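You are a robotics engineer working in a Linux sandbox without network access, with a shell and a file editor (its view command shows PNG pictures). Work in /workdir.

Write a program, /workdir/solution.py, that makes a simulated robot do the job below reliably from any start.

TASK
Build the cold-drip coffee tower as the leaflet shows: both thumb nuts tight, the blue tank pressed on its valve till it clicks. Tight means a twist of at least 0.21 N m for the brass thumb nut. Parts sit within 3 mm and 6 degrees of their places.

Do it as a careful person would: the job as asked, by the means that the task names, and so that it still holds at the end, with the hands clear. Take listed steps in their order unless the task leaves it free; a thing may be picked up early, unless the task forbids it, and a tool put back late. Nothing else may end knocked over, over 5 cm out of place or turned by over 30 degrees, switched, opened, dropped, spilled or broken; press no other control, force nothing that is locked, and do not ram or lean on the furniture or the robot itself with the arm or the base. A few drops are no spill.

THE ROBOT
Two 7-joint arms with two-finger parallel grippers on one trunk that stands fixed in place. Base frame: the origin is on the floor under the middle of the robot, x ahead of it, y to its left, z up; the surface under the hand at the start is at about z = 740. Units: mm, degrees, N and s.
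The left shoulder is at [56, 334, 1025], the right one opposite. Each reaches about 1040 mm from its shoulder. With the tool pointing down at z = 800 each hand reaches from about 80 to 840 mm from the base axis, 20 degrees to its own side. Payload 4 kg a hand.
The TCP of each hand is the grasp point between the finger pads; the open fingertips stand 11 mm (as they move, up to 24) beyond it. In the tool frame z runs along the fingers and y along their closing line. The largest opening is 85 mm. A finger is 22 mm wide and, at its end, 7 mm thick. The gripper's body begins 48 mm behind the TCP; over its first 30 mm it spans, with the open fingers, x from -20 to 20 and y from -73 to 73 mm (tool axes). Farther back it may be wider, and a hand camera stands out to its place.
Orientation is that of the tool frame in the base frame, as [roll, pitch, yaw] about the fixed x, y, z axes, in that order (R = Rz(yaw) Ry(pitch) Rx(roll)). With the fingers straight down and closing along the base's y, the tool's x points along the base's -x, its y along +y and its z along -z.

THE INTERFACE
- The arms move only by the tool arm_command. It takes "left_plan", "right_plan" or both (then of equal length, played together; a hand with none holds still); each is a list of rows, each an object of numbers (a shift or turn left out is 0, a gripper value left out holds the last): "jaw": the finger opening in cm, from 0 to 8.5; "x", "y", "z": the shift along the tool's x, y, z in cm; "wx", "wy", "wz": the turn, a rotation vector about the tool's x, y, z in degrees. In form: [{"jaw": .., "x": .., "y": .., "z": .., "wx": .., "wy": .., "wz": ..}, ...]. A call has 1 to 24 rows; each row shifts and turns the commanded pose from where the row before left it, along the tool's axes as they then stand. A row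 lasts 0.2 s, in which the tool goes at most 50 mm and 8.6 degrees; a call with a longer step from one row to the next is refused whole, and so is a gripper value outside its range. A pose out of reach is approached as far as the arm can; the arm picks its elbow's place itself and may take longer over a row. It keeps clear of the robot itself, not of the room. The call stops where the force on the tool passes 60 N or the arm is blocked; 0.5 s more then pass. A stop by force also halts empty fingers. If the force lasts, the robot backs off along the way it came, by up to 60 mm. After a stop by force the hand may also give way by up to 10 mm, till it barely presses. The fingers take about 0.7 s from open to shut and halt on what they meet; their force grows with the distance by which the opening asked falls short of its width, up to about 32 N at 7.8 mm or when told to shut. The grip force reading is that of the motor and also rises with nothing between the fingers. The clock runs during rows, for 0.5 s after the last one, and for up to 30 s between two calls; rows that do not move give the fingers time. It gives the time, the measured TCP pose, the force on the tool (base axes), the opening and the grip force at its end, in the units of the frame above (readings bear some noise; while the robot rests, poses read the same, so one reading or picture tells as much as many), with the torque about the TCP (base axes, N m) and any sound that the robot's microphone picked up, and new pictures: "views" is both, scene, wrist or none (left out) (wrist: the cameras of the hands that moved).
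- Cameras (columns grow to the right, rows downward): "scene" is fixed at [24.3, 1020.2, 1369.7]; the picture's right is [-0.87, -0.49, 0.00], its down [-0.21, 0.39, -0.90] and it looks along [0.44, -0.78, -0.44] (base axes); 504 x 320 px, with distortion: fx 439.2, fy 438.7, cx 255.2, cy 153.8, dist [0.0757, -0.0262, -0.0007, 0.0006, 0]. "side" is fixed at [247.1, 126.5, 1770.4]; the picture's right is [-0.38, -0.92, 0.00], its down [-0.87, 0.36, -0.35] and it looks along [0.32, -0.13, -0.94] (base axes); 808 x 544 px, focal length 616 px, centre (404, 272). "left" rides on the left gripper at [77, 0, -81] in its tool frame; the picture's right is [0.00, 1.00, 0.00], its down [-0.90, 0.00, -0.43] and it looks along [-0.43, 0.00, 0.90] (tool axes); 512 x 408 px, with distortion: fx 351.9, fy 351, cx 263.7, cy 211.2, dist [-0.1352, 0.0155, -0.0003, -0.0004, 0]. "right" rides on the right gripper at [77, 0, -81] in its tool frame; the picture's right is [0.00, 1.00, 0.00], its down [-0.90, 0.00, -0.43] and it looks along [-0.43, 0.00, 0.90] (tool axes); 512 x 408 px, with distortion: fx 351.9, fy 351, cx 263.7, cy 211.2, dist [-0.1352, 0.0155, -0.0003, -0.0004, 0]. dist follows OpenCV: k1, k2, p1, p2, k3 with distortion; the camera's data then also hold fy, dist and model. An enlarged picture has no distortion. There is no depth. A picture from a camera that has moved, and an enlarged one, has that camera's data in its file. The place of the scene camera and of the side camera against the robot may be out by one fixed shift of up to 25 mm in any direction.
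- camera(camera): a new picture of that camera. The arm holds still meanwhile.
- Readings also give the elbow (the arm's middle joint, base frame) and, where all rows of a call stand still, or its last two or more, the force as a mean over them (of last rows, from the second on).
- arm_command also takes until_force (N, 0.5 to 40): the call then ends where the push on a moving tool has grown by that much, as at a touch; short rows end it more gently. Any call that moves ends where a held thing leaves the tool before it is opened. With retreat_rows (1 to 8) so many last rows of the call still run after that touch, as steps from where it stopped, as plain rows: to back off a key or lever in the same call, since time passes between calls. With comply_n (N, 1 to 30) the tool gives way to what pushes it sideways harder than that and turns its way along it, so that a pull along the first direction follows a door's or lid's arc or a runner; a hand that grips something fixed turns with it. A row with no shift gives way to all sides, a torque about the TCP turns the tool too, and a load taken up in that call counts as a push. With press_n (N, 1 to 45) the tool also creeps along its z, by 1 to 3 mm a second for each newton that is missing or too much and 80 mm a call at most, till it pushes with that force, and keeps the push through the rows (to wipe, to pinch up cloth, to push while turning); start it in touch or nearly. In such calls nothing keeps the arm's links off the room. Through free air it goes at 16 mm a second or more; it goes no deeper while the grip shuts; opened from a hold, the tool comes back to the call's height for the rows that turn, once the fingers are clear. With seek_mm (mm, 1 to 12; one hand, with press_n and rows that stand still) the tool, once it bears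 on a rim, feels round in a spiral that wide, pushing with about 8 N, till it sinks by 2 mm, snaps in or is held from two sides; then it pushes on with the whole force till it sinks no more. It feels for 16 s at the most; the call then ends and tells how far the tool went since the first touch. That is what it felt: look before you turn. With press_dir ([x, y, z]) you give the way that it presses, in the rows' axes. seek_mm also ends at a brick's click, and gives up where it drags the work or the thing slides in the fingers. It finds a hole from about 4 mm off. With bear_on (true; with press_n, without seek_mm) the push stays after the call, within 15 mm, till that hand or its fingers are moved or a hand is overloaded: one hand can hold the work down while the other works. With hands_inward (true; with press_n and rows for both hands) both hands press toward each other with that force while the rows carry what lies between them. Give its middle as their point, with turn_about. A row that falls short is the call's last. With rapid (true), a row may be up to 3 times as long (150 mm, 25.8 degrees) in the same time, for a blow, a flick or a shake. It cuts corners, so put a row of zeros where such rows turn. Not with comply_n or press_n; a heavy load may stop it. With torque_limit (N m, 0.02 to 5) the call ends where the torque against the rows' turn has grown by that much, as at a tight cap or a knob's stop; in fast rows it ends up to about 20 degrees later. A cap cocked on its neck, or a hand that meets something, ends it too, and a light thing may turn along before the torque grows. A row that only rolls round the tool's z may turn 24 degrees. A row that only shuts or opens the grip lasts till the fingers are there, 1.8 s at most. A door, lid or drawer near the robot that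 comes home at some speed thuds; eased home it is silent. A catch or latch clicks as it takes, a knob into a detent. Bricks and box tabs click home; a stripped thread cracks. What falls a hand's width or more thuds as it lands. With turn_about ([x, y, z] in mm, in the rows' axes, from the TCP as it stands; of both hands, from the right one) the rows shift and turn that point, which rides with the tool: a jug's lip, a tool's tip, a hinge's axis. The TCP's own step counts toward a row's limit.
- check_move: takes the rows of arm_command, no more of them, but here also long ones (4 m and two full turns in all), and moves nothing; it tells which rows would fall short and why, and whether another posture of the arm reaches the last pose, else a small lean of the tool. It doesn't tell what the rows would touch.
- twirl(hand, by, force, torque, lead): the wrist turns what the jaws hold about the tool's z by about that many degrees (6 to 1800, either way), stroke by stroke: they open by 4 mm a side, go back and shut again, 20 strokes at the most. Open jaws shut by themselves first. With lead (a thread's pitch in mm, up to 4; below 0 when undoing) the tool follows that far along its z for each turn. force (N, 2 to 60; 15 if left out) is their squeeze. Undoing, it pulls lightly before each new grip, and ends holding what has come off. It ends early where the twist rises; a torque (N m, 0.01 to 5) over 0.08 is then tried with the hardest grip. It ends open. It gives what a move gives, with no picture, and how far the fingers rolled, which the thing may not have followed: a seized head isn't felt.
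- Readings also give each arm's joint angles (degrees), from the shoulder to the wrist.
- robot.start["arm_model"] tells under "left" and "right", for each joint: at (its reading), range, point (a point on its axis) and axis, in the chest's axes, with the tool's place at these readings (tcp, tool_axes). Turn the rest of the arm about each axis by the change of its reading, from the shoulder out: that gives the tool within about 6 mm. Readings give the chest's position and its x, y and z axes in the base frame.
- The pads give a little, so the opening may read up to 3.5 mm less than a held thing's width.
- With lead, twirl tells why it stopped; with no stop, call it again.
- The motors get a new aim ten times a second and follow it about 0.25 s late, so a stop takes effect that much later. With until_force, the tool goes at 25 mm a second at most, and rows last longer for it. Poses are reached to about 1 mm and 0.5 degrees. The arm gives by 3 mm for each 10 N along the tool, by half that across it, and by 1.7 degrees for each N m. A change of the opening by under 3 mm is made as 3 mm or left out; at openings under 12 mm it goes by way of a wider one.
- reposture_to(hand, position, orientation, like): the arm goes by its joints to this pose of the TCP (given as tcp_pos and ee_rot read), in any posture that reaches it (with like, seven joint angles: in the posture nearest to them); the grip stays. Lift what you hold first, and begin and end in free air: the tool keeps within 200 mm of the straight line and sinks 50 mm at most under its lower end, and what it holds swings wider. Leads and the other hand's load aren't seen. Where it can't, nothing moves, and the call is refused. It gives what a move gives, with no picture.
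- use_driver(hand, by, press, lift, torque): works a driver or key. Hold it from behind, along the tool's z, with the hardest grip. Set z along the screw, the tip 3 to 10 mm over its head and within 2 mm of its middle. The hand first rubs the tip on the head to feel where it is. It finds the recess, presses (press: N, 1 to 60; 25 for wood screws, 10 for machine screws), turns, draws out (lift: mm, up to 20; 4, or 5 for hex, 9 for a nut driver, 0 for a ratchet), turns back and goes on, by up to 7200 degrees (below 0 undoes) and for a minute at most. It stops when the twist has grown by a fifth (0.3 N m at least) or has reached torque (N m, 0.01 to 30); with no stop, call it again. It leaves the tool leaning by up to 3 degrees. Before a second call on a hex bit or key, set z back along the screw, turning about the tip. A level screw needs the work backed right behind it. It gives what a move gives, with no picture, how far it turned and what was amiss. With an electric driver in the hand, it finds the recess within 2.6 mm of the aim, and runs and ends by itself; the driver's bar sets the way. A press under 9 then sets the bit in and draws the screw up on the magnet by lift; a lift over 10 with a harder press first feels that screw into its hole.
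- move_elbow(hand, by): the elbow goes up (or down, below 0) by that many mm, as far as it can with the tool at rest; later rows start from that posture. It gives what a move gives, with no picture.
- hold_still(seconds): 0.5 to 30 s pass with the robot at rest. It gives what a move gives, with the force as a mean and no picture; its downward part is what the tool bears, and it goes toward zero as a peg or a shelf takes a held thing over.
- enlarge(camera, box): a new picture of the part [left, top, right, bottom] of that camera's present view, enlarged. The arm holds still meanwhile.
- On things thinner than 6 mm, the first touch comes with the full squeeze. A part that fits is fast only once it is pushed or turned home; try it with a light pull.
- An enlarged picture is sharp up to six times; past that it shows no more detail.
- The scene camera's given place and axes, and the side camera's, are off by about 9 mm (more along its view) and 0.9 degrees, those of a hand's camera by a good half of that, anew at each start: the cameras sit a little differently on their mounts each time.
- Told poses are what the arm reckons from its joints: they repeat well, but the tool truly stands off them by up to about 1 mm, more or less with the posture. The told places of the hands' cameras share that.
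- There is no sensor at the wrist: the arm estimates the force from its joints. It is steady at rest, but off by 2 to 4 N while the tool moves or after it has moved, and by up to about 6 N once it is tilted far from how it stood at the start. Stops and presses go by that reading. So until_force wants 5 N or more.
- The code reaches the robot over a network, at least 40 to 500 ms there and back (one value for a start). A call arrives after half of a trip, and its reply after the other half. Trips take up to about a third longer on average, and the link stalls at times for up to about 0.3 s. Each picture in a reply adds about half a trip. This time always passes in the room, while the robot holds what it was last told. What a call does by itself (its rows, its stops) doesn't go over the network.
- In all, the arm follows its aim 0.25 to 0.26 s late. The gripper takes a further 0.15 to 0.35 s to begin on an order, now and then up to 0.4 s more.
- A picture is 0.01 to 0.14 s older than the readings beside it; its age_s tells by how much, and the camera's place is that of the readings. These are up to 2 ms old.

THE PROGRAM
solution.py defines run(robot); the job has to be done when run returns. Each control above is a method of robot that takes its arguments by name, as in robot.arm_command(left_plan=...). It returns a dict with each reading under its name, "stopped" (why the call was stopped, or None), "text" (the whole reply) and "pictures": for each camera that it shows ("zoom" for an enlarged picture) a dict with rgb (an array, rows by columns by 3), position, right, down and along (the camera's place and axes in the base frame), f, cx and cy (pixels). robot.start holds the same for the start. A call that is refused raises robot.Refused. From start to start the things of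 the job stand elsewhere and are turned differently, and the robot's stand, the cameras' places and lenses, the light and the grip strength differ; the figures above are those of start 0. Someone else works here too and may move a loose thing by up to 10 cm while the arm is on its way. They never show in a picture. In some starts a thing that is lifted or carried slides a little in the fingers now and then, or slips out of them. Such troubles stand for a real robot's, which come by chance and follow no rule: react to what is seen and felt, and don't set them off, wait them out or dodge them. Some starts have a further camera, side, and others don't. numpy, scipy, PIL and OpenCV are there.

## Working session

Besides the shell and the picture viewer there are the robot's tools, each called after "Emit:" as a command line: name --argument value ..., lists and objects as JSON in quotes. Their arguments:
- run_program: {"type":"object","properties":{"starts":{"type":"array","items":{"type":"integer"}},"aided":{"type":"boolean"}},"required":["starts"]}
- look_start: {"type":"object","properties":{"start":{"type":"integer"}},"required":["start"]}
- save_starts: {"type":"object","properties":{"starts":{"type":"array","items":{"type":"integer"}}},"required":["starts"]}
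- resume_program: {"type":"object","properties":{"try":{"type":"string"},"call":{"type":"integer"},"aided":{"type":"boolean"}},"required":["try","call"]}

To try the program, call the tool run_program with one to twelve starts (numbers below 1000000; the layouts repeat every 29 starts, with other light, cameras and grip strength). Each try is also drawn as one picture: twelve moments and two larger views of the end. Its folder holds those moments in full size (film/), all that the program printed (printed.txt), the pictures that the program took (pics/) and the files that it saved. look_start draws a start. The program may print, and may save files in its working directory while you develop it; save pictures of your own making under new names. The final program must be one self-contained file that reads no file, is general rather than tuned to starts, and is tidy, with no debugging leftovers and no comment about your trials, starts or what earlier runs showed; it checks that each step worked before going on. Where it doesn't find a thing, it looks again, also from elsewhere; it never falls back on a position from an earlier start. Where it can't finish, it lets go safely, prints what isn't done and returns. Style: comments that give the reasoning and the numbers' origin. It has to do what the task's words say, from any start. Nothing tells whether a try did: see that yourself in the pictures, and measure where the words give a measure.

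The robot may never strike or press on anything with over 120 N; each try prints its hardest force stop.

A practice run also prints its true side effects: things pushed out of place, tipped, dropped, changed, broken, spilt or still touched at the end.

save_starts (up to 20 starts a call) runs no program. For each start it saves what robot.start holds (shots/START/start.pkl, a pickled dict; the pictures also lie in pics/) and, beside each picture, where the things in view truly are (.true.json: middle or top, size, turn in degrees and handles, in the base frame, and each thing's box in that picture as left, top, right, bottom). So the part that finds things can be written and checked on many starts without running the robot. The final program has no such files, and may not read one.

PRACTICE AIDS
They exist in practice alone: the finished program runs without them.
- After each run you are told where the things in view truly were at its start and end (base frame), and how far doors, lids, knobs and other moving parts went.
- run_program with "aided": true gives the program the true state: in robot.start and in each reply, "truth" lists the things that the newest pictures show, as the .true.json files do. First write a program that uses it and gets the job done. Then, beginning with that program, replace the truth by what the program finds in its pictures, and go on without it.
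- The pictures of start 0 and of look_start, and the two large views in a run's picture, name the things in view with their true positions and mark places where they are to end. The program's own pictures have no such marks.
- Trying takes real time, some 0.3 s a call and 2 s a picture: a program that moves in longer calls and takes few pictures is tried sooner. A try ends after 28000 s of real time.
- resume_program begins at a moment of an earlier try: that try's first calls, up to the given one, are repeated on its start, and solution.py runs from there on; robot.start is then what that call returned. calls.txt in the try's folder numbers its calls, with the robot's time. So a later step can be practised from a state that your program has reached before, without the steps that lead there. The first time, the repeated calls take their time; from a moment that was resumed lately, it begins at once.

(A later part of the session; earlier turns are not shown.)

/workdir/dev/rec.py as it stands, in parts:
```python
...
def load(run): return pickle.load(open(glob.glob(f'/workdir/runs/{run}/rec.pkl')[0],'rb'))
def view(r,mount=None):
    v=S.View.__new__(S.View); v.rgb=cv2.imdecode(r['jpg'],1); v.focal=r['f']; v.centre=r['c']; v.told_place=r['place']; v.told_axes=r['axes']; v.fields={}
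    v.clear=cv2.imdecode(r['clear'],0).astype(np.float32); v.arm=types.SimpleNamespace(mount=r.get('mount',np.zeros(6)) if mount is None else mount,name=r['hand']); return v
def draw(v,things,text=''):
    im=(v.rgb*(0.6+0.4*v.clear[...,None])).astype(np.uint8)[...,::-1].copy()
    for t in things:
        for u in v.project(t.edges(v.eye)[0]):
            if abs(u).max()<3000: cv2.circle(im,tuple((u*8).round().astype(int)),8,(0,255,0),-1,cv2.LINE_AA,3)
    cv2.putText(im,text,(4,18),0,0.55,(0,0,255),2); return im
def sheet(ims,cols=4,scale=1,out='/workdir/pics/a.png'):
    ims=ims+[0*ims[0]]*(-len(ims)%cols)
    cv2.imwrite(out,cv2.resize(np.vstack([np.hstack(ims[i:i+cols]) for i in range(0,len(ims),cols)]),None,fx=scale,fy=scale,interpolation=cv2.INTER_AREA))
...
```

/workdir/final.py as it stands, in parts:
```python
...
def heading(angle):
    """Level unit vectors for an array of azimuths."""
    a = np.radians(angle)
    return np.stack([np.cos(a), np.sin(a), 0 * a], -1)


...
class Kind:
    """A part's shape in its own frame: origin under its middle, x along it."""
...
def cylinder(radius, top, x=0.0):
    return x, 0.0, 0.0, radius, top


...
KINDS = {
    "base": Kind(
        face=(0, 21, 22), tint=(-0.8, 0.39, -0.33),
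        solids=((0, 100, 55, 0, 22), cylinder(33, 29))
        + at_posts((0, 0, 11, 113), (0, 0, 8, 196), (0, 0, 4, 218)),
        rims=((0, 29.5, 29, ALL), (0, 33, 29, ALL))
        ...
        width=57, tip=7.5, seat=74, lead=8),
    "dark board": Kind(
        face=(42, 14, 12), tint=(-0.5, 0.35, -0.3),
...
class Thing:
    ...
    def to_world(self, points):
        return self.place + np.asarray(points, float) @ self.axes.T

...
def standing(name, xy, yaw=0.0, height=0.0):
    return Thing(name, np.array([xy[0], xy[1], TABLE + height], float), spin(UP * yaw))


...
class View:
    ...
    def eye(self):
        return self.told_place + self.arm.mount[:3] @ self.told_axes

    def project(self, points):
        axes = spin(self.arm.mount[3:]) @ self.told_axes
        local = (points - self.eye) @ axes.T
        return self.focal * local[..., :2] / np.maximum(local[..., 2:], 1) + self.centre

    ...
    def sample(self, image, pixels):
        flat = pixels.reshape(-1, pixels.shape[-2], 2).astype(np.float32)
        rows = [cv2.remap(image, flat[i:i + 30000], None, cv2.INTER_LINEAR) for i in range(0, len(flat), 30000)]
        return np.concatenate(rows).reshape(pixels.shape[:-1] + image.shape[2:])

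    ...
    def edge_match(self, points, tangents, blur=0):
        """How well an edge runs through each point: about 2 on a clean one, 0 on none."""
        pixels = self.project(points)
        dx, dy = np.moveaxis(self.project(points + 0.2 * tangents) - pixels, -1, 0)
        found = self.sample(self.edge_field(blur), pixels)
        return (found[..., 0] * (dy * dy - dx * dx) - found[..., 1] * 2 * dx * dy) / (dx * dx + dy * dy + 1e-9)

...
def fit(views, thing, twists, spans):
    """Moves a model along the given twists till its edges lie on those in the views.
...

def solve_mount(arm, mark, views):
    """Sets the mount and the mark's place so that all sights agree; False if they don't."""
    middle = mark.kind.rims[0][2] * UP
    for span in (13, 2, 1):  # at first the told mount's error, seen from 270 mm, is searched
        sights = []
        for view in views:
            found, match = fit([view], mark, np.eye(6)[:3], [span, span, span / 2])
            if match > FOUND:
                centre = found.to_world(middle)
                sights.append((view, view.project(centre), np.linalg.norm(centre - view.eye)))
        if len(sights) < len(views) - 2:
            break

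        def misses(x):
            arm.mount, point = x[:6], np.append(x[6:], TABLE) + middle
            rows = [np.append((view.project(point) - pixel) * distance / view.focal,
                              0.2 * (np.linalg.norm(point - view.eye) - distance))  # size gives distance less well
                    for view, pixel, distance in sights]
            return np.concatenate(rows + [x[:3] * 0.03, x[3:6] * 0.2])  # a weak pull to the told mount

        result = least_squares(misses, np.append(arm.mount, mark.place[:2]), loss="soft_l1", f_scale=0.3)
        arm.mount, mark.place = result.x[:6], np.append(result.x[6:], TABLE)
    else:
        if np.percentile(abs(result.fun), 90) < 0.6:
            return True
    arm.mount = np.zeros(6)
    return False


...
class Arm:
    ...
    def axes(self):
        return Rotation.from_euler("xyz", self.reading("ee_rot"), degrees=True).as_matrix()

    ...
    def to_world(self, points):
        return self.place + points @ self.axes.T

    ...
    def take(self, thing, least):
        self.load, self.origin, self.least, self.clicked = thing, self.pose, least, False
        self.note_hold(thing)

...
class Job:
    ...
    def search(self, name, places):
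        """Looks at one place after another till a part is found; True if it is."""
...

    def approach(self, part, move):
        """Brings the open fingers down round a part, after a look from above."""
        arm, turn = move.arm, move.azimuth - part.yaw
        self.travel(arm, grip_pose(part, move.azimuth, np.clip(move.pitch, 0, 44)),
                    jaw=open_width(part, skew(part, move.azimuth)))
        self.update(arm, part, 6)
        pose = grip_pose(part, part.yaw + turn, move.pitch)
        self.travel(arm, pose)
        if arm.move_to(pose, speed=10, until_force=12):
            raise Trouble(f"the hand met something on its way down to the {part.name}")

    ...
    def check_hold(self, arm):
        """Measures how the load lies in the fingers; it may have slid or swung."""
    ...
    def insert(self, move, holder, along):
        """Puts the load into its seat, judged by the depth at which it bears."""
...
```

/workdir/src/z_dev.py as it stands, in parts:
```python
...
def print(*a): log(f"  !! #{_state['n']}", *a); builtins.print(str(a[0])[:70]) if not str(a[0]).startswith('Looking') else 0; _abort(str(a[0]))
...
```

View /workdir/pics/a.png

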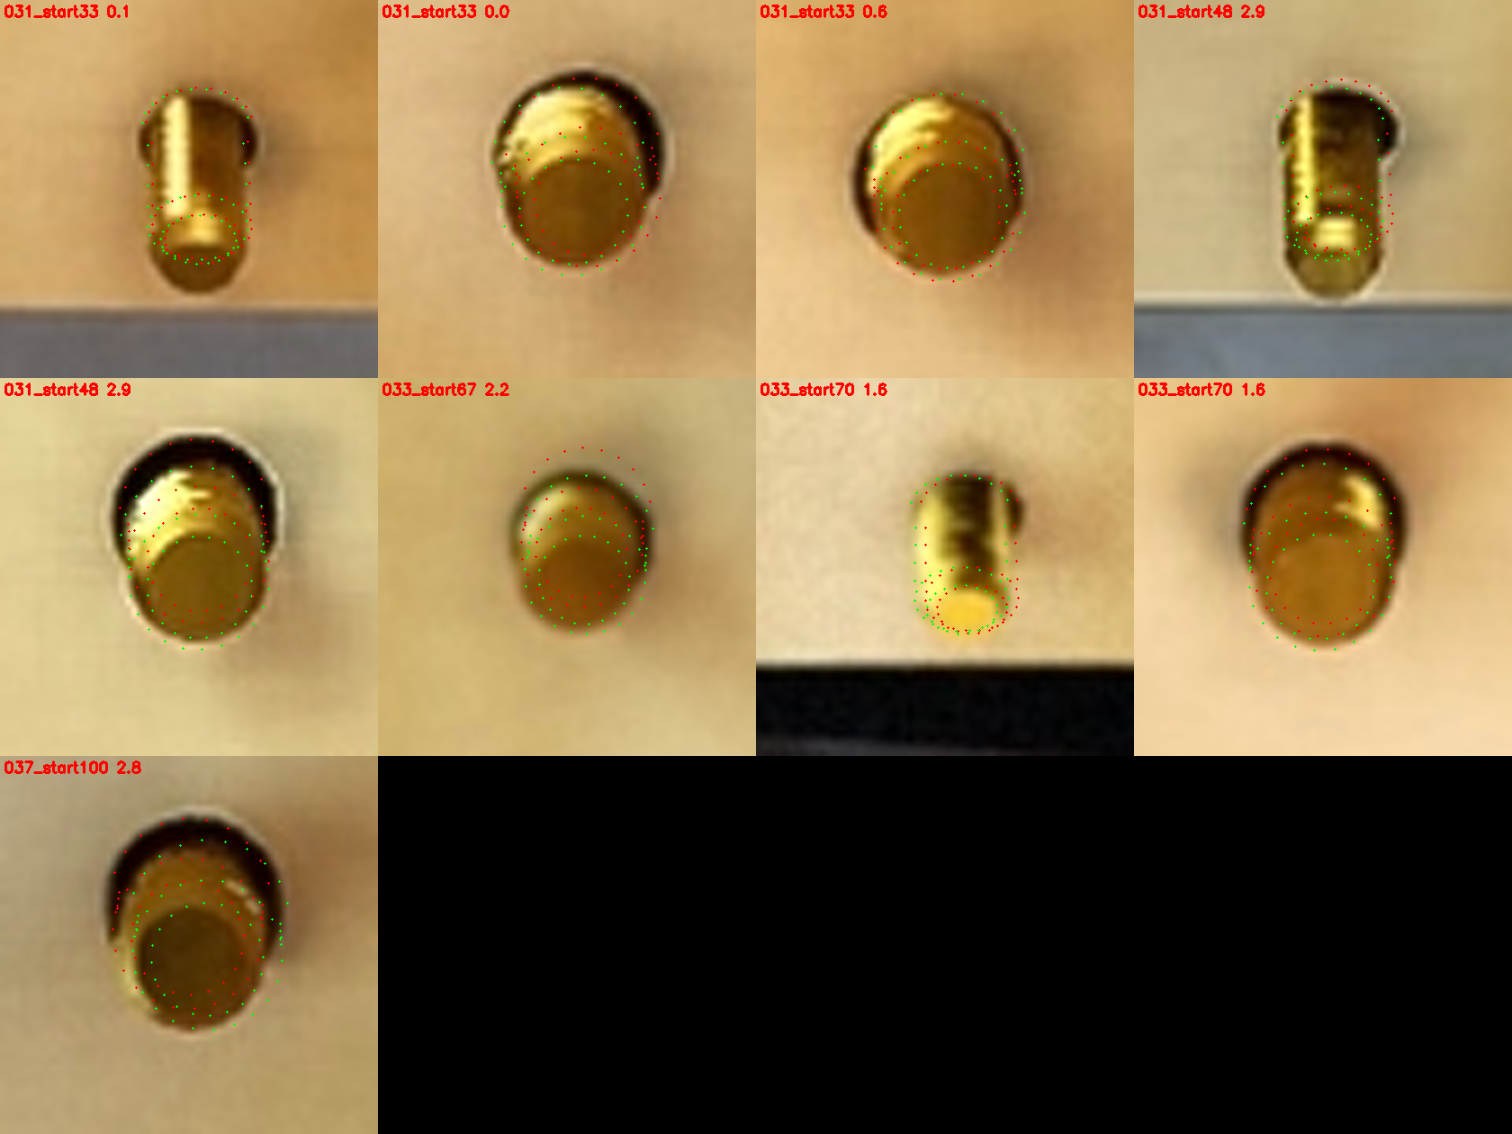

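```bash
cd /workdir; cat > dev/t31.py <<'E'
import sys; sys.path.insert(0,'/workdir/dev')
from rec import *
import re,pickle,os
A,N,Fa=S.ALL,S.NEAR,S.FAR
V={'a':dict(rims=((0,3,218,A),),walls=((0,4,208,217),)),
'b':dict(rims=((0,3.2,218,A),(0,4,217,Fa)),walls=((0,4,208,217),)),
'c':dict(rims=((0,3.3,218,A),(0,4,217,A),(0,4.8,208,N)),walls=((0,4,208,217),)),
'd':dict(rims=((0,3.3,218,A),),walls=((0,4,208,217),)),
'e':dict(rims=((0,3.3,219,A),),walls=((0,4,208,218),)),
'f':dict(rims=((0,3.3,218,A),(0,4,208,N)),walls=((0,4,208,217),)),
'g':dict(rims=((0,3.3,219,A),(0,4,208,N)),walls=((0,4,208,218),)),
'h':dict(rims=((0,3.0,220,A),(0,4,208,N)),walls=((0,4,208,218),)),
}
for k,v in V.items(): S.KINDS[k]=S.Kind(solids=(S.cylinder(4,218),),**v)
if not os.path.exists('/tmp/studs.pkl'):
  D=[]
  for d in sorted(glob.glob('runs/03[1-7]*')):
    R=load(d[5:]); F=R['fits']
    for i,r in enumerate(F):
        if r['name']=='pale board' and 'insert' in r['who'] and i+1<len(F) and F[i+1]['name']=='nut' and 'check_hold' in F[i+1]['who']:
            b=S.Thing('pale board',*r['found'])
            p=min([b.to_world([x,0,0]) for x in(-70,70)],key=lambda p:np.linalg.norm((p-F[i+1]['tool'][0])[:2]))
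            nuts=[t for f in F[i+1:] if f['name']=='nut' for t in (f['truth'] or [])]
            m=re.search(r'truly, at the end.*',open(d+'/printed.txt').read())
            D.append((d[5:],r,p,R.get('truth'),[f['truth'] for f in F[:i] if f['name'] in('base','post')][-1]))
  pickle.dump(D,open('/tmp/studs.pkl','wb'))
D=pickle.load(open('/tmp/studs.pkl','rb'))
res={k:[] for k in ['board',*V]}; hands=[]
for name,r,p,_,tb in D:
    t=tb[0]; tp=min([np.array(t['centre'])+x*S.heading(t['yaw']) for x in(-70,70)],key=lambda q:np.linalg.norm((q-p)[:2]))
    v=view(r); x=r['tool'][1][:,0]; hands.append((r['hand']=='left',*x[:2]))
    res['board'].append([*(p-tp)[:2],r['match']])
    for k in V:
        f,m=S.fit([v],S.standing(k,p),S.SLIDE,[3,3]); res[k].append([*(f.place-tp)[:2],m])
H=np.array(hands); print(len(H))
for k,a in res.items():
    a=np.array(a); e=a[:,:2].copy(); along=(e*H[:,1:]).sum(1).mean()
    for h in(0,1): e[H[:,0]==h]-=e[H[:,0]==h].mean(0)
    print(k,'std',e.std(0),'p90',np.percentile(np.hypot(*e.T),[90,98]),'along cam',along.round(2),'m',np.percentile(a[:,2],[0,3,10,50]))
E
OMP_NUM_THREADS=1 timeout 570 python3 dev/t31.py
```

```text
80
board std [1.08 0.95] p90 [2.26 2.78] along cam 0.57 m [1.16 1.23 1.4  1.77]
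a std [0.95 0.79] p90 [1.88 2.32] along cam -0.34 m [0.85 0.92 1.   1.13]
b std [0.91 0.78] p90 [1.85 2.36] along cam 0.02 m [1.01 1.08 1.15 1.29]
c std [0.94 0.78] p90 [1.82 2.49] along cam 0.16 m [0.86 0.93 1.01 1.11]
d std [0.9 0.8] p90 [1.87 2.31] along cam -0.19 m [0.91 0.98 1.02 1.21]
e std [0.89 0.8 ] p90 [1.85 2.34] along cam 0.11 m [0.94 0.99 1.05 1.22]
f std [0.88 0.79] p90 [1.86 2.49] along cam 0.08 m [0.89 0.97 1.02 1.16]
g std [0.91 0.82] p90 [2.03 2.42] along cam 0.28 m [0.9  0.98 1.05 1.21]
h std [0.89 0.78] p90 [1.83 2.47] along cam 0.45 m [0.86 0.94 1.02 1.21]
```

```bash
cd /workdir; cat > dev/t32.py <<'E'
import sys; sys.path.insert(0,'/workdir/dev')
from rec import *
import re,pickle,os
from dataclasses import replace
A,N,Fa=S.ALL,S.NEAR,S.FAR
if not os.path.exists('/tmp/valves.pkl'):
  D=[]
  for d in sorted(glob.glob('runs/03[2-7]*')):
    F=[r for r in load(d[5:])['fits'] if r['name']=='valve']
    D.append((d[5:],F))
  pickle.dump(D,open('/tmp/valves.pkl','wb'))
D=pickle.load(open('/tmp/valves.pkl','rb'))
print([(r['n'],r['who'][:2]) for r in D[0][1]])
ims=[]
for name,F in D[::3][:8]:
    r=[r for r in F if r['who'][1]=='grip'][0]; ims.append(draw(view(r),[],name))
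sheet(ims,4,0.9)
rs=np.arange(16.5,20.3,.25); zs=np.arange(20,28.1,.5)
for half in (N,Fa):
    M=np.zeros((len(zs),len(rs))); W=0*M
    for name,F in D:
      for r in F:
        if r['who'][0]!='update' or r['who'][1] not in('approach','grip') or r['match']<0.8: continue
        v=view(r); t=S.Thing('valve',*r['found']); out=S.heading(np.arange(0,360,6.))
        P=t.place+rs[None,:,None,None]*out+zs[:,None,None,None]*S.UP
        seen=half*((v.eye-t.place-19*out)*out).sum(1)>=0
        if not seen.any(): continue
        P=P[:,:,seen]; T=np.broadcast_to(np.cross(S.UP,out[seen]),P.shape)
        M+=v.edge_match(P,T,0).sum(-1); W+=v.sample(v.clear,v.project(P)).sum(-1)
    print('half',half); print('     ',' '.join(f'{x:4.1f}' for x in rs))
    for z,row in zip(zs[::-1],(M/W)[::-1]): print(f'{z:4.1f} ',' '.join(f'{int(x*100):4d}' for x in row))
E
OMP_NUM_THREADS=1 timeout 570 python3 dev/t32.py
```

```text
[(544, ['update', 'approach']), (547, ['update', 'grip']), (550, ['update', 'grip']), (551, ['grip', 'pick']), (556, ['check_hold', 'hover']), (566, ['update', 'insert']), (580, ['update', 'insert'])]
half 1
      16.5 16.8 17.0 17.2 17.5 17.8 18.0 18.2 18.5 18.8 19.0 19.2 19.5 19.8 20.0 20.2
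28.0    11   10   10   10    9    8    6   22   75   93   77   91   96   73   46   31
27.5    11   10   10    9    8    6    5   41  128   66   75  110  100   51   34   18
27.0    11   11    9    9    8    4    7  119   99   47   91  145   60   37   19   18
26.5    10   10    9    8    5    3   55  146   62   31  182   85   42   19   21   17
26.0    10   10    9    6    4   32  123  102   22  118  146   55   19   24   20   16
25.5    10   10    8    5   27   83  112   51   63  168   92   22   27   24   20   13
25.0    10    8    7   27   61   96   69   66  119  132   43   27   30   23   14    8
24.5     9    8   28   51   74   73   78   96  119   82   35   36   29   16    8    1
24.0    10   28   46   59   66   81   92  102   88   58   42   40   20    8    0    0
23.5    28   43   49   56   81   87   93   86   69   48   61   24   10    1    0    0
23.0    41   42   49   75   84   86   80   73   55   76   37   13    2    1    0    0
22.5    38   46   67   81   78   75   75   59   75   58   23    3    2    0   -1    0
22.0    44   60   75   73   69   71   64   69   72   40   10    3    0    0    0    0
21.5    56   68   69   66   65   66   71   73   53   24    7    1    0    0   -1   -1
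21.0    62   64   64   60   64   71   72   58   37   17    4    0    0   -1    0    0
20.5    58   61   58   59   70   73   59   45   28   12    3    0   -1   -1    0    0
20.0    56   57   55   66   72   61   49   36   22    9    1   -1   -1   -1    0    0
half -1
      16.5 16.8 17.0 17.2 17.5 17.8 18.0 18.2 18.5 18.8 19.0 19.2 19.5 19.8 20.0 20.2
28.0     4    4   10   34   61   91   91   59   25   19   12    4    2    1    0    0
27.5     1    2    3    5   22   68  126  108   29   23   16    6    5    3    2    0
27.0     0    1    2    2    3   10   69  187   71   27   18    7    6    5    4    4
26.5     0    0    1    1    2    2    7   88  200   52   30    7    4    6    6    5
26.0     1    0    0    0    0    1    3   24   98  166   70   17    5    4    5    6
25.5     0    0    0   -1    0    0    1   15   45   84  140   74   16    5    4    3
25.0     1    0    0   -1   -1    0    0   11   30   46   82  101   75   25    7    4
24.5     2    1    1    0   -1   -1    0    9   22   33   52   66   76   68   34   12
24.0     2    1    1    1    0    0   -1    7   16   25   39   44   54   60   57   37
23.5     0    0    1    0    0    0    0    6   12   20   32   33   38   46   48   48
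23.0     0    0    0    0    0    0    0    7   10   16   27   27   26   35   40   40
22.5     0    0   -1    0    0    0    0    7   10   14   23   23   21   24   32   35
22.0     0    0    0   -1    0    0    0    7    9   13   21   20   18   18   23   29
21.5    -1   -1   -1   -1   -2   -1    1    6    9   13   19   18   16   15   16   21
21.0    -1   -1   -2   -2   -2   -1    1    5    8   12   18   17   15   13   13   15
20.5    -1   -2   -1   -2   -2    0    0    5    8   12   17   17   15   12   11   12
20.0     0   -1   -2   -1   -1    0    2    5    8   11   15   16   15   12   10   10
```

View /workdir/pics/a.png

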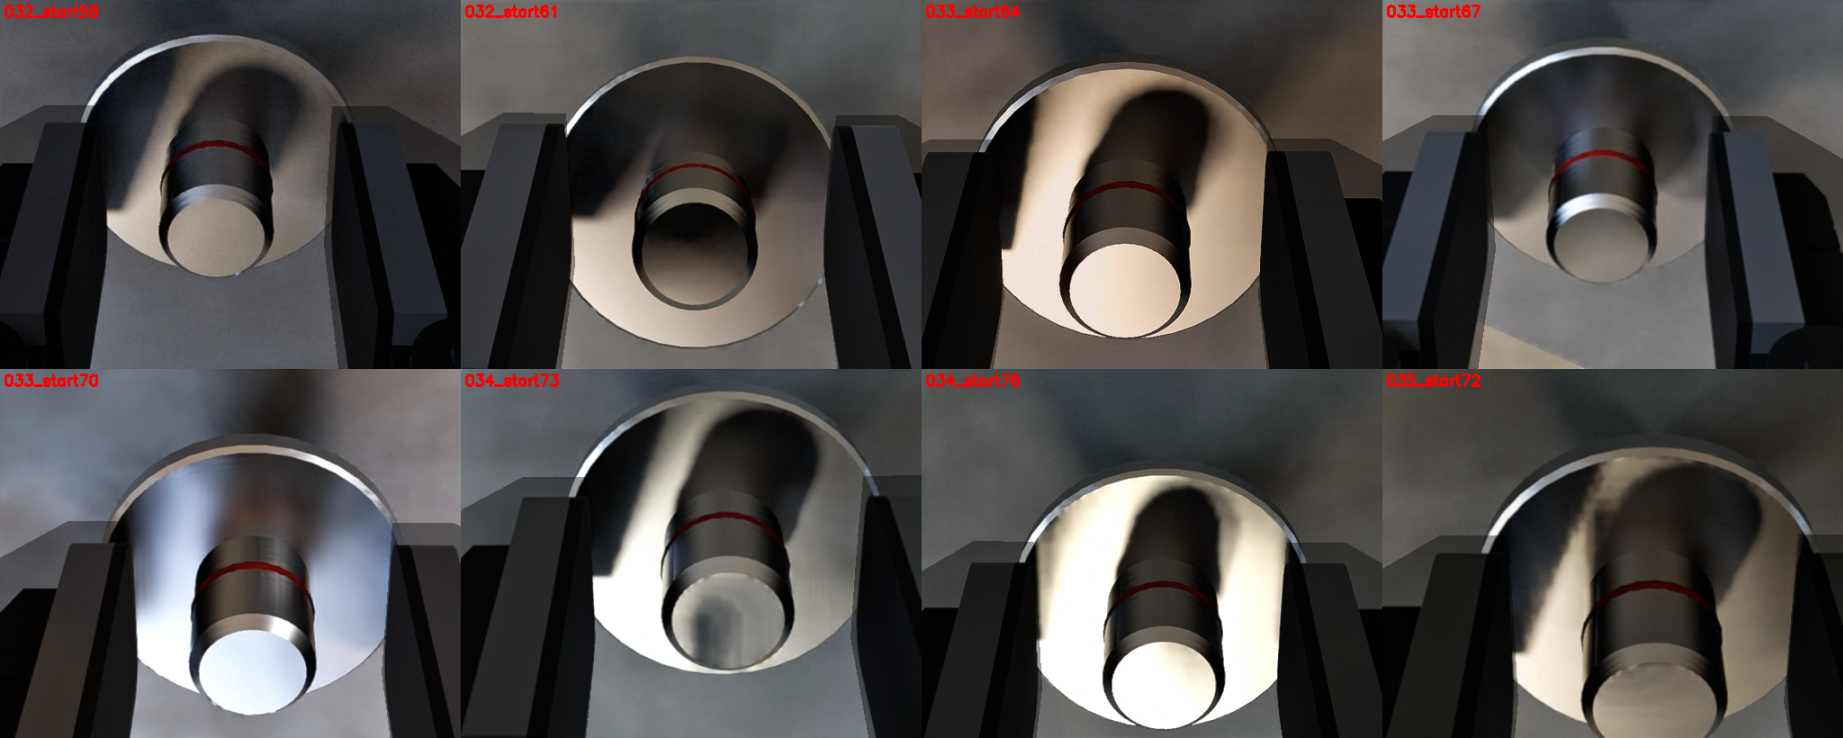

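```bash
cd /workdir; cat > dev/t33.py <<'E'
import sys; sys.path.insert(0,'/workdir/dev')
from rec import *
import re,pickle,os
from dataclasses import replace
from scipy.spatial.transform import Rotation
A,N,Fa=S.ALL,S.NEAR,S.FAR
D=pickle.load(open('/tmp/valves.pkl','rb'))
K0=S.KINDS['valve']
rims=[[0,18.3,26.8,A],[0,19,26.2,N],[0,19,23.8,N],[0,5.7,42,A],[0,7,40.5,N],[0,7.2,32,N]]
shots=[(view(r),r) for name,F in D[::2] for r in F if r['who'][0]=='update' and r['who'][1] in('approach','grip') and r['match']>0.8]
print(len(shots))
for it in range(2):
    S.KINDS['valve']=replace(K0,rims=tuple(map(tuple,rims)))
    fits=[(v,*S.fit([v],S.Thing('valve',*r['found']),S.SLIDE,[1,1])) for v,r in shots]
    print('mean match',np.mean([m for *_,m in fits]),np.mean([r['match'] for v,r in shots]))
    for rim in rims:
        rs=rim[1]+np.arange(-.4,.41,.1); zs=rim[2]+np.arange(-.8,.81,.2); M=0;W=0
        for v,t,m in fits:
            out=S.heading(np.arange(0,360,6.)); P=t.place+rs[None,:,None,None]*out+zs[:,None,None,None]*S.UP
            seen=rim[3]*((v.eye-t.place-rim[1]*out)*out).sum(1)>=0
            if not seen.any(): continue
            P=P[:,:,seen]; T=np.broadcast_to(np.cross(S.UP,out[seen]),P.shape)
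            M=M+v.edge_match(P,T,0).sum(-1); W=W+v.sample(v.clear,v.project(P)).sum(-1)
        i,j=np.unravel_index((M/W).argmax(),M.shape); rim[1],rim[2]=round(rs[j],1),round(zs[i],1); print(rim,(M/W).max().round(2))
E
OMP_NUM_THREADS=1 timeout 570 python3 dev/t33.py
```

```text
49
mean match 1.2849675860866647 1.2146793329581653
[0, np.float64(18.3), np.float64(26.8), 0] 2.22
[0, np.float64(19.0), np.float64(26.2), 1] 2.75
[0, np.float64(18.6), np.float64(24.6), 1] 1.11
[0, np.float64(5.8), np.float64(42.6), 0] 2.24
[0, np.float64(7.0), np.float64(41.3), 1] 1.96
[0, np.float64(7.2), np.float64(32.4), 1] 1.69
mean match 1.8890084692725813 1.2146793329581653
[0, np.float64(18.3), np.float64(26.8), 0] 2.3
[0, np.float64(19.0), np.float64(26.2), 1] 2.81
[0, np.float64(18.7), np.float64(25.4), 1] 2.13
[0, np.float64(5.8), np.float64(42.6), 0] 2.68
[0, np.float64(7.0), np.float64(41.3), 1] 2.27
[0, np.float64(7.2), np.float64(32.2), 1] 1.78
```

```bash
cd /workdir; cat > dev/t34.py <<'E'
import sys; sys.path.insert(0,'/workdir/dev')
from rec import *
import re,pickle,os
from dataclasses import replace
from scipy.spatial.transform import Rotation
A,N,Fa=S.ALL,S.NEAR,S.FAR
D=pickle.load(open('/tmp/valves.pkl','rb'))
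K0=S.KINDS['valve']
base=((0,18.3,26.8,A),(0,19,26.2,N),(0,5.8,42.6,A),(0,7,41.3,N),(0,7.2,32.3,N))
V={'old':K0.rims,'new':base,'new+low':base+((0,19,23.7,N),),'new+low2':base+((0,19,23.2,N),)}
class A_(S.Arm):
    def __init__(s): s.load=None
    place=axes=pose=None
    def look(s,*a): return s.v
for k,rims in V.items():
    S.KINDS['valve']=replace(K0,rims=rims); out=[]
    for name,F in D:
        for i,r in enumerate(F):
            if r['who'][0]=='grip' and i+1<len(F) and 'check_hold' in F[i+1]['who'] and abs(F[i-1]['guess'][1][2,2])>.99:
                g,h=F[i-1],F[i+1]; arm=A_(); arm.place,arm.axes=g['tool']
                part,arm.match=S.fit([view(g)],S.Thing('valve',*g['guess']),S.SLIDE,[3,3]); arm.take(part,0)
                arm.bias=(S.fit([view(r)],part,np.eye(6)[:3],[.5]*3)[0].place-part.place)@arm.axes
                p,a=arm.hold; arm.place,arm.axes=h['tool']; arm.v=view(h)
                try: S.Job.check_hold(None,arm)
                except S.Trouble: print('trouble',name)
                out.append([*(arm.hold[0]-p),Rotation.from_matrix(arm.hold[1]@a.T).as_rotvec(degrees=True)[1],arm.match,*arm.bias])
    a=np.array(out); print(k,len(a),'changed',(abs(a[:,:3]).sum(1)>0).sum(),'rms',np.sqrt((a[:,:4]**2).mean(0)),'match',a[:,4].mean().round(2),'bias',a[:,5:].mean(0),a[:,5:].std(0)); print('   ',np.sort(abs(a[:,0]))[-8:])
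E
OMP_NUM_THREADS=1 timeout 570 python3 dev/t34.py
```

```text
old 35 changed 15 rms [1.26 0.27 0.65 1.22] match 0.94 bias [ 0.31 -0.   -0.48] [0.53 0.19 0.7 ]
    [1.58 1.83 2.4  2.59 2.6  2.9  2.96 3.15]
new 35 changed 7 rms [0.16 0.22 0.71 0.39] match 1.81 bias [ 0.02  0.   -0.04] [0.06 0.05 0.1 ]
    [0.   0.06 0.06 0.07 0.14 0.27 0.5  0.7 ]
new+low 35 changed 6 rms [0.12 0.21 0.7  0.36] match 1.62 bias [ 0.03  0.   -0.06] [0.07 0.06 0.12]
    [0.   0.   0.   0.06 0.06 0.12 0.42 0.52]
new+low2 35 changed 7 rms [0.23 0.22 0.71 0.45] match 1.63 bias [-0.   -0.   -0.01] [0.07 0.05 0.1 ]
    [0.   0.14 0.15 0.28 0.31 0.54 0.64 0.95]
```

```bash
cd /workdir; cat > dev/t35.py <<'E'
import sys; sys.path.insert(0,'/workdir/dev')
from rec import *
import re,pickle,os
from dataclasses import replace
from scipy.ndimage import maximum_filter
A,N,Fa=S.ALL,S.NEAR,S.FAR
if not os.path.exists('/tmp/fits_nut.pkl'):
  D={}
  for d in sorted(glob.glob('runs/03[3-7]*')):
    R=load(d[5:])['fits']
    for k in {r['name'] for r in R}: D.setdefault(k,[]).append((d[5:],[r for r in R if r['name']==k and 'solve_mount' not in r['who']]))
  for k in D: pickle.dump(D[k],open(f'/tmp/fits_{k}.pkl','wb'))
for name in sys.argv[1:]:
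    D=pickle.load(open(f'/tmp/fits_{name}.pkl','rb')); K=S.KINDS[name]
    rs_=[r for _,F in D for r in F if r['who'][0]=='update' and r['who'][1] in('approach','grip') and r['match']>0.7 and r['found'][1][2,2]>.999]
    rs_=rs_[::max(1,len(rs_)//40)]
    shots=[(view(r),S.Thing(name,*r['found'])) for r in rs_]
    print('##',name,len(shots),np.mean([r['match'] for r in rs_]).round(2))
    for rim in K.rims:
        if rim[0]: continue
        txt=''
        for half in (N,Fa):
            rs=rim[1]+np.arange(-1.5,1.51,.1); zs=rim[2]+np.arange(-2.4,2.41,.2); M=0;W=1e-9
            for v,t in shots:
                out=S.heading(np.arange(0,360,8.)); P=t.place+rs[None,:,None,None]*out+zs[:,None,None,None]*S.UP
                seen=half*((v.eye-t.place-rim[1]*out)*out).sum(1)>=0
                if not seen.any(): continue
                P=P[:,:,seen]; T=np.broadcast_to(np.cross(S.UP,out[seen]),P.shape)
                M=M+v.edge_match(P,T,0).sum(-1); W=W+v.sample(v.clear,v.project(P)).sum(-1)
            M=M/W; pk=np.argwhere(M==maximum_filter(M,(9,5))); pk=sorted(pk,key=lambda p:-M[tuple(p)])[:3]
            txt+=f" | {'N' if half==N else 'F'} now {M[12,15]:.1f}: "+' '.join(f"({rs[j]:.1f},{zs[i]:.1f}){M[i,j]:.1f}" for i,j in pk if M[i,j]>0.5)
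        print(rim[1:],txt)
E
OMP_NUM_THREADS=1 timeout 570 python3 dev/t35.py nut filter lid funnel spreader cup carafe tank
```

```text
## nut 41 1.02
(13.7, 14, 0)  | N now 0.9: (13.5,13.8)0.9 | F now 1.0: (13.7,14.2)1.1
(4.4, 14, 0)  | N now 1.6: (4.4,14.0)1.6 | F now 0.8: (4.5,13.4)1.1 (4.2,14.8)1.0
(13.6, 4, 1)  | N now 0.7: (13.6,4.0)0.7 | F now 0.1: 
## filter 43 1.29
(18, 2.5, 0)  | N now 1.0: (18.0,3.7)2.1 (17.5,4.5)1.2 (19.5,3.3)0.7 | F now 1.1: (17.5,4.3)1.6 (18.0,3.1)1.2 (16.5,4.5)0.6
(6.4, 40.5, 0)  | N now 0.5: (5.5,41.3)2.1 (6.5,40.3)1.2 (6.5,42.9)0.8 | F now 2.8: (6.5,40.3)2.9 (5.5,41.7)1.0
(5.5, 41.5, 0)  | N now 1.9: (5.5,41.3)2.1 (6.5,40.3)1.2 (6.5,42.9)0.8 | F now 0.9: (6.5,40.3)2.9 (5.5,41.7)1.0
(6.3, 29.7, 1)  | N now 1.5: (6.5,30.3)1.8 | F now 0.0: 
## lid 47 1.76
(28.5, 11.2, 0)  | N now 1.4: (27.5,12.2)2.2 (28.5,11.0)1.5 (28.8,8.8)0.8 | F now 2.5: (28.5,11.0)2.5 (27.5,12.2)1.6
(6, 24, 0)  | N now 2.7: (6.0,24.0)2.7 | F now 2.3: (6.0,24.2)2.8 (7.5,23.6)0.5
(8, 22, 0)  | N now 2.4: (8.1,22.2)2.4 | F now 1.5: (8.1,21.8)1.5 (6.5,23.4)1.3
(8, 12, 1)  | N now 1.0: (8.0,12.0)1.0 | F now 0.2: 
## funnel 52 2.12
(28.5, 16, 0)  | N now 1.8: (28.5,16.0)1.8 | F now 2.9: (28.5,16.0)2.9
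(25, 16, 0)  | N now 2.4: (24.9,15.8)2.5 | F now 2.4: (25.0,16.0)2.4 (26.5,18.0)0.7
(18, 8, -1)  | N now 1.6: (18.0,8.0)1.6 | F now 1.8: (18.0,8.0)1.8
(5, 0, 0)  | N now 3.4: (5.0,0.0)3.4 | F now 3.4: (5.0,0.0)3.4
(28.5, 8, 1)  | N now 2.1: (28.5,8.0)2.1 | F now 0.2: 
## spreader 47 2.09
(28.1, 15, 0)  | N now 2.6: (28.1,15.0)2.6 | F now 2.9: (28.1,15.0)2.9
(25, 15, 0)  | N now 2.2: (25.0,15.0)2.2 | F now 2.4: (25.0,15.0)2.4 (26.5,16.8)0.6
(20, 6.5, -1)  | N now 1.9: (19.9,6.7)2.9 | F now 1.2: (19.6,7.5)1.9 (19.9,4.1)1.4 (19.0,4.1)0.7
(28.1, 7, 1)  | N now 3.1: (28.1,7.0)3.1 | F now 0.3: (28.3,9.2)0.5
## cup 59 1.52
(27, 54, 0)  | N now 1.8: (27.0,53.8)1.9 (25.5,55.0)0.8 | F now 2.8: (27.0,54.0)2.8 (25.5,53.0)0.7
(24, 53.2, 0)  | N now 1.3: (23.9,52.2)1.5 (24.8,53.6)1.4 (25.5,51.0)0.6 | F now 1.2: (23.9,53.2)1.3 (24.9,53.8)1.3 (25.5,55.4)0.9
(24, 26.5, 0)  | N now 1.1: (24.0,26.7)1.2 | F now 1.3: (24.1,26.7)1.7
(18.7, 21.5, -1)  | N now 0.4:  | F now 1.3: (18.7,21.9)1.7
(27, 21.5, 1)  | N now 1.8: (27.1,21.9)1.8 | F now 0.6: (25.5,23.9)0.8 (27.2,21.7)0.8 (27.2,23.1)0.6
## carafe 58 1.55
(28.5, 60, 0)  | N now 1.8: (28.5,60.0)1.8 (27.0,62.2)0.9 | F now 1.9: (28.5,60.2)1.9 (27.0,59.2)0.8 (27.0,57.6)0.7
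(25.5, 60, 0)  | N now 0.6: (26.3,60.0)1.5 (25.5,59.4)1.0 | F now 0.3: (25.5,59.2)1.6 (26.2,60.2)1.3 (27.0,61.8)0.8
(28.7, 50, 0)  | N now 1.6: (28.8,49.8)1.9 (30.1,47.6)0.6 | F now 2.1: (28.8,50.0)2.4
(28.7, 40, 0)  | N now 2.5: (28.8,40.0)2.7 (27.2,42.4)0.7 | F now 2.1: (28.8,40.2)2.6
(28.5, 3, 1)  | N now 1.8: (28.4,1.0)2.1 | F now 0.7: (28.5,4.0)1.8 (27.0,0.6)0.9
## tank 47 1.76
(28.5, 66, 0)  | N now 1.9: (28.5,66.0)1.9 (27.0,67.4)0.7 | F now 2.8: (28.4,66.2)2.9 (27.0,65.0)0.6
(25.5, 65.3, 0)  | N now 1.4: (25.4,64.3)1.5 (26.3,65.9)1.5 | F now 1.3: (25.4,65.3)1.4 (26.3,66.1)1.2 (27.0,67.7)0.8
(28.5, 1, 1)  | N now 2.3: (28.5,0.8)2.3 | F now 0.4: (27.5,0.0)0.7
(25.5, 12, -1)  | N now 0.8: (25.4,11.8)0.8 | F now 1.5: (25.4,12.2)1.5
```

```bash
cd /workdir; cat > dev/t36.py <<'E'
import sys; sys.path.insert(0,'/workdir/dev')
from rec import *
import re,pickle,os
from dataclasses import replace
from scipy.spatial.transform import Rotation
from scipy.ndimage import maximum_filter
A,N,Fa=S.ALL,S.NEAR,S.FAR
class A_(S.Arm):
    def __init__(s): s.load=None
    place=axes=pose=None
    def look(s,*a): return s.v
def test(kind,V):
  D=pickle.load(open(f'/tmp/fits_{kind}.pkl','rb')); K0=S.KINDS[kind]
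  for k,rims in {'old':K0.rims,**V}.items():
    S.KINDS[kind]=replace(K0,rims=rims); out=[]
    for name,F in D:
        for i,r in enumerate(F):
            if r['who'][0]=='grip' and i+1<len(F) and 'check_hold' in F[i+1]['who'] and F[i-1]['guess'][1][2,2]>.99:
                g,h=F[i-1],F[i+1]; arm=A_(); arm.place,arm.axes=g['tool']
                part,arm.match=S.fit([view(g)],S.Thing(kind,*g['guess']),S.SLIDE,[3,3]); arm.take(part,0)
                arm.bias=(S.fit([view(r)],part,np.eye(6)[:3],[.5]*3)[0].place-part.place)@arm.axes
                p,a=arm.hold; arm.place,arm.axes=h['tool']; arm.v=view(h)
                try: S.Job.check_hold(None,arm)
                except S.Trouble: print('trouble',name)
                out.append([*(arm.hold[0]-p),Rotation.from_matrix(arm.hold[1]@a.T).as_rotvec(degrees=True)[1],arm.match,*arm.bias])
    a=np.array(out); print(kind,k,len(a),'changed',(abs(a[:,:3]).sum(1)>0).sum(),'rms',np.sqrt((a[:,:4]**2).mean(0)),'match',a[:,4].mean().round(2),'bias',a[:,5:].mean(0),a[:,5:].std(0))
  S.KINDS[kind]=K0
test('filter',{'new':((0,18,3.7,A),(0,6.5,40.3,A),(0,5.5,41.4,A),(0,6.5,30.2,N),(0,17.5,4.4,A))})
test('lid',{'new':((0,28.5,11,A),(0,6,24.1,A),(0,8.1,22.1,A),(0,8,12,N),(0,27.5,12.2,A))})
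test('carafe',{'new':((0,28.5,60,A),(0,25.5,59.3,A),(0,28.8,50,A),(0,28.8,40,A),(0,28.4,1,N),(0,26.2,60,A))})
test('nut',{'new':((0,13.6,14,A),(0,4.4,14,A),(0,4.4,14,A),(0,13.6,4,N))})
for name in ('pale board','dark board'):
    D=pickle.load(open(f'/tmp/fits_{name}.pkl','rb')); K=S.KINDS[name]
    rs_=[r for _,F in D for r in F if r['who'][0]=='update' and r['match']>0.7 and r['found'][1][2,2]>.999][::6]
    print(name,len(rs_),np.mean([r['match'] for r in rs_]))
    for side,L,half in((0,90,25),(1,29,85)):
      ds=np.arange(-1.5,1.51,.1); zs=12+np.arange(-2.4,2.41,.2)
      for h in (N,Fa):
        M=0;W=1e-9
        for r in rs_:
            v,t=view(r),S.Thing(name,*r['found'])
            for sg in(1,-1):
                n=sg*t.axes[:,side]; a=t.axes[:,1-side]
                if h*((v.eye-t.place-L*n)@n)<0: continue
                P=t.place+(L+ds)[None,:,None,None]*n+zs[:,None,None,None]*S.UP+np.linspace(-half,half,20)[:,None]*a
                M=M+v.edge_match(P,np.broadcast_to(a,P.shape),0).sum(-1); W=W+v.sample(v.clear,v.project(P)).sum(-1)
        if np.ndim(M)==0: continue
        M=M/W; pk=np.argwhere(M==maximum_filter(M,(9,5))); pk=sorted(pk,key=lambda p:-M[tuple(p)])[:3]
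        print('  ',L,h,f"now {M[12,15]:.1f}: "+' '.join(f"({L+ds[j]:.1f},{zs[i]:.1f}){M[i,j]:.1f}" for i,j in pk if M[i,j]>0.5))
E
OMP_NUM_THREADS=1 timeout 570 python3 dev/t36.py
```

```text
filter old 41 changed 16 rms [0.33 0.52 0.32 0.4 ] match 0.98 bias [-0.41 -0.03  0.59] [0.36 0.07 0.42]
filter new 41 changed 16 rms [0.36 0.5  0.3  0.52] match 1.2 bias [ 0.02 -0.   -0.04] [0.17 0.04 0.27]
lid old 29 changed 5 rms [0.32 0.25 0.9  0.17] match 1.5 bias [ 0.07 -0.01 -0.11] [0.14 0.05 0.21]
lid new 29 changed 5 rms [0.23 0.24 0.98 0.05] match 1.54 bias [ 0.03 -0.02 -0.05] [0.11 0.05 0.16]
carafe old 36 changed 13 rms [0.59 0.26 1.4  0.1 ] match 1.52 bias [ 0.29 -0.01 -0.37] [0.23 0.06 0.29]
carafe new 36 changed 13 rms [0.64 0.25 1.45 0.07] match 1.71 bias [ 0.1  -0.01 -0.12] [0.22 0.03 0.26]
nut old 66 changed 18 rms [0.36 0.43 0.26 0.44] match 0.92 bias [ 0.28  0.02 -0.37] [0.29 0.15 0.37]
nut new 66 changed 19 rms [0.36 0.37 0.36 0.86] match 0.96 bias [ 0.35  0.02 -0.51] [0.31 0.17 0.39]
pale board 37 2.103503239465163
   90 1 now 1.2: (90.4,9.6)1.8 (90.4,14.4)1.8 (89.3,9.6)1.4
   90 -1 now 2.7: (90.0,12.0)2.7
   29 1 now 1.8: (29.2,9.6)2.0
   29 -1 now 2.9: (28.8,12.4)3.0
dark board 29 1.8433363454470733
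   90 1 now 2.1: (89.9,11.8)2.3 (90.6,9.6)0.8 (90.7,11.2)0.8
   90 -1 now 2.1: (90.0,11.8)2.2
   29 1 now 1.3: (29.2,10.4)1.5 (29.2,11.6)1.5 (29.2,13.4)1.5
   29 -1 now 2.0: (28.8,12.2)2.2
```

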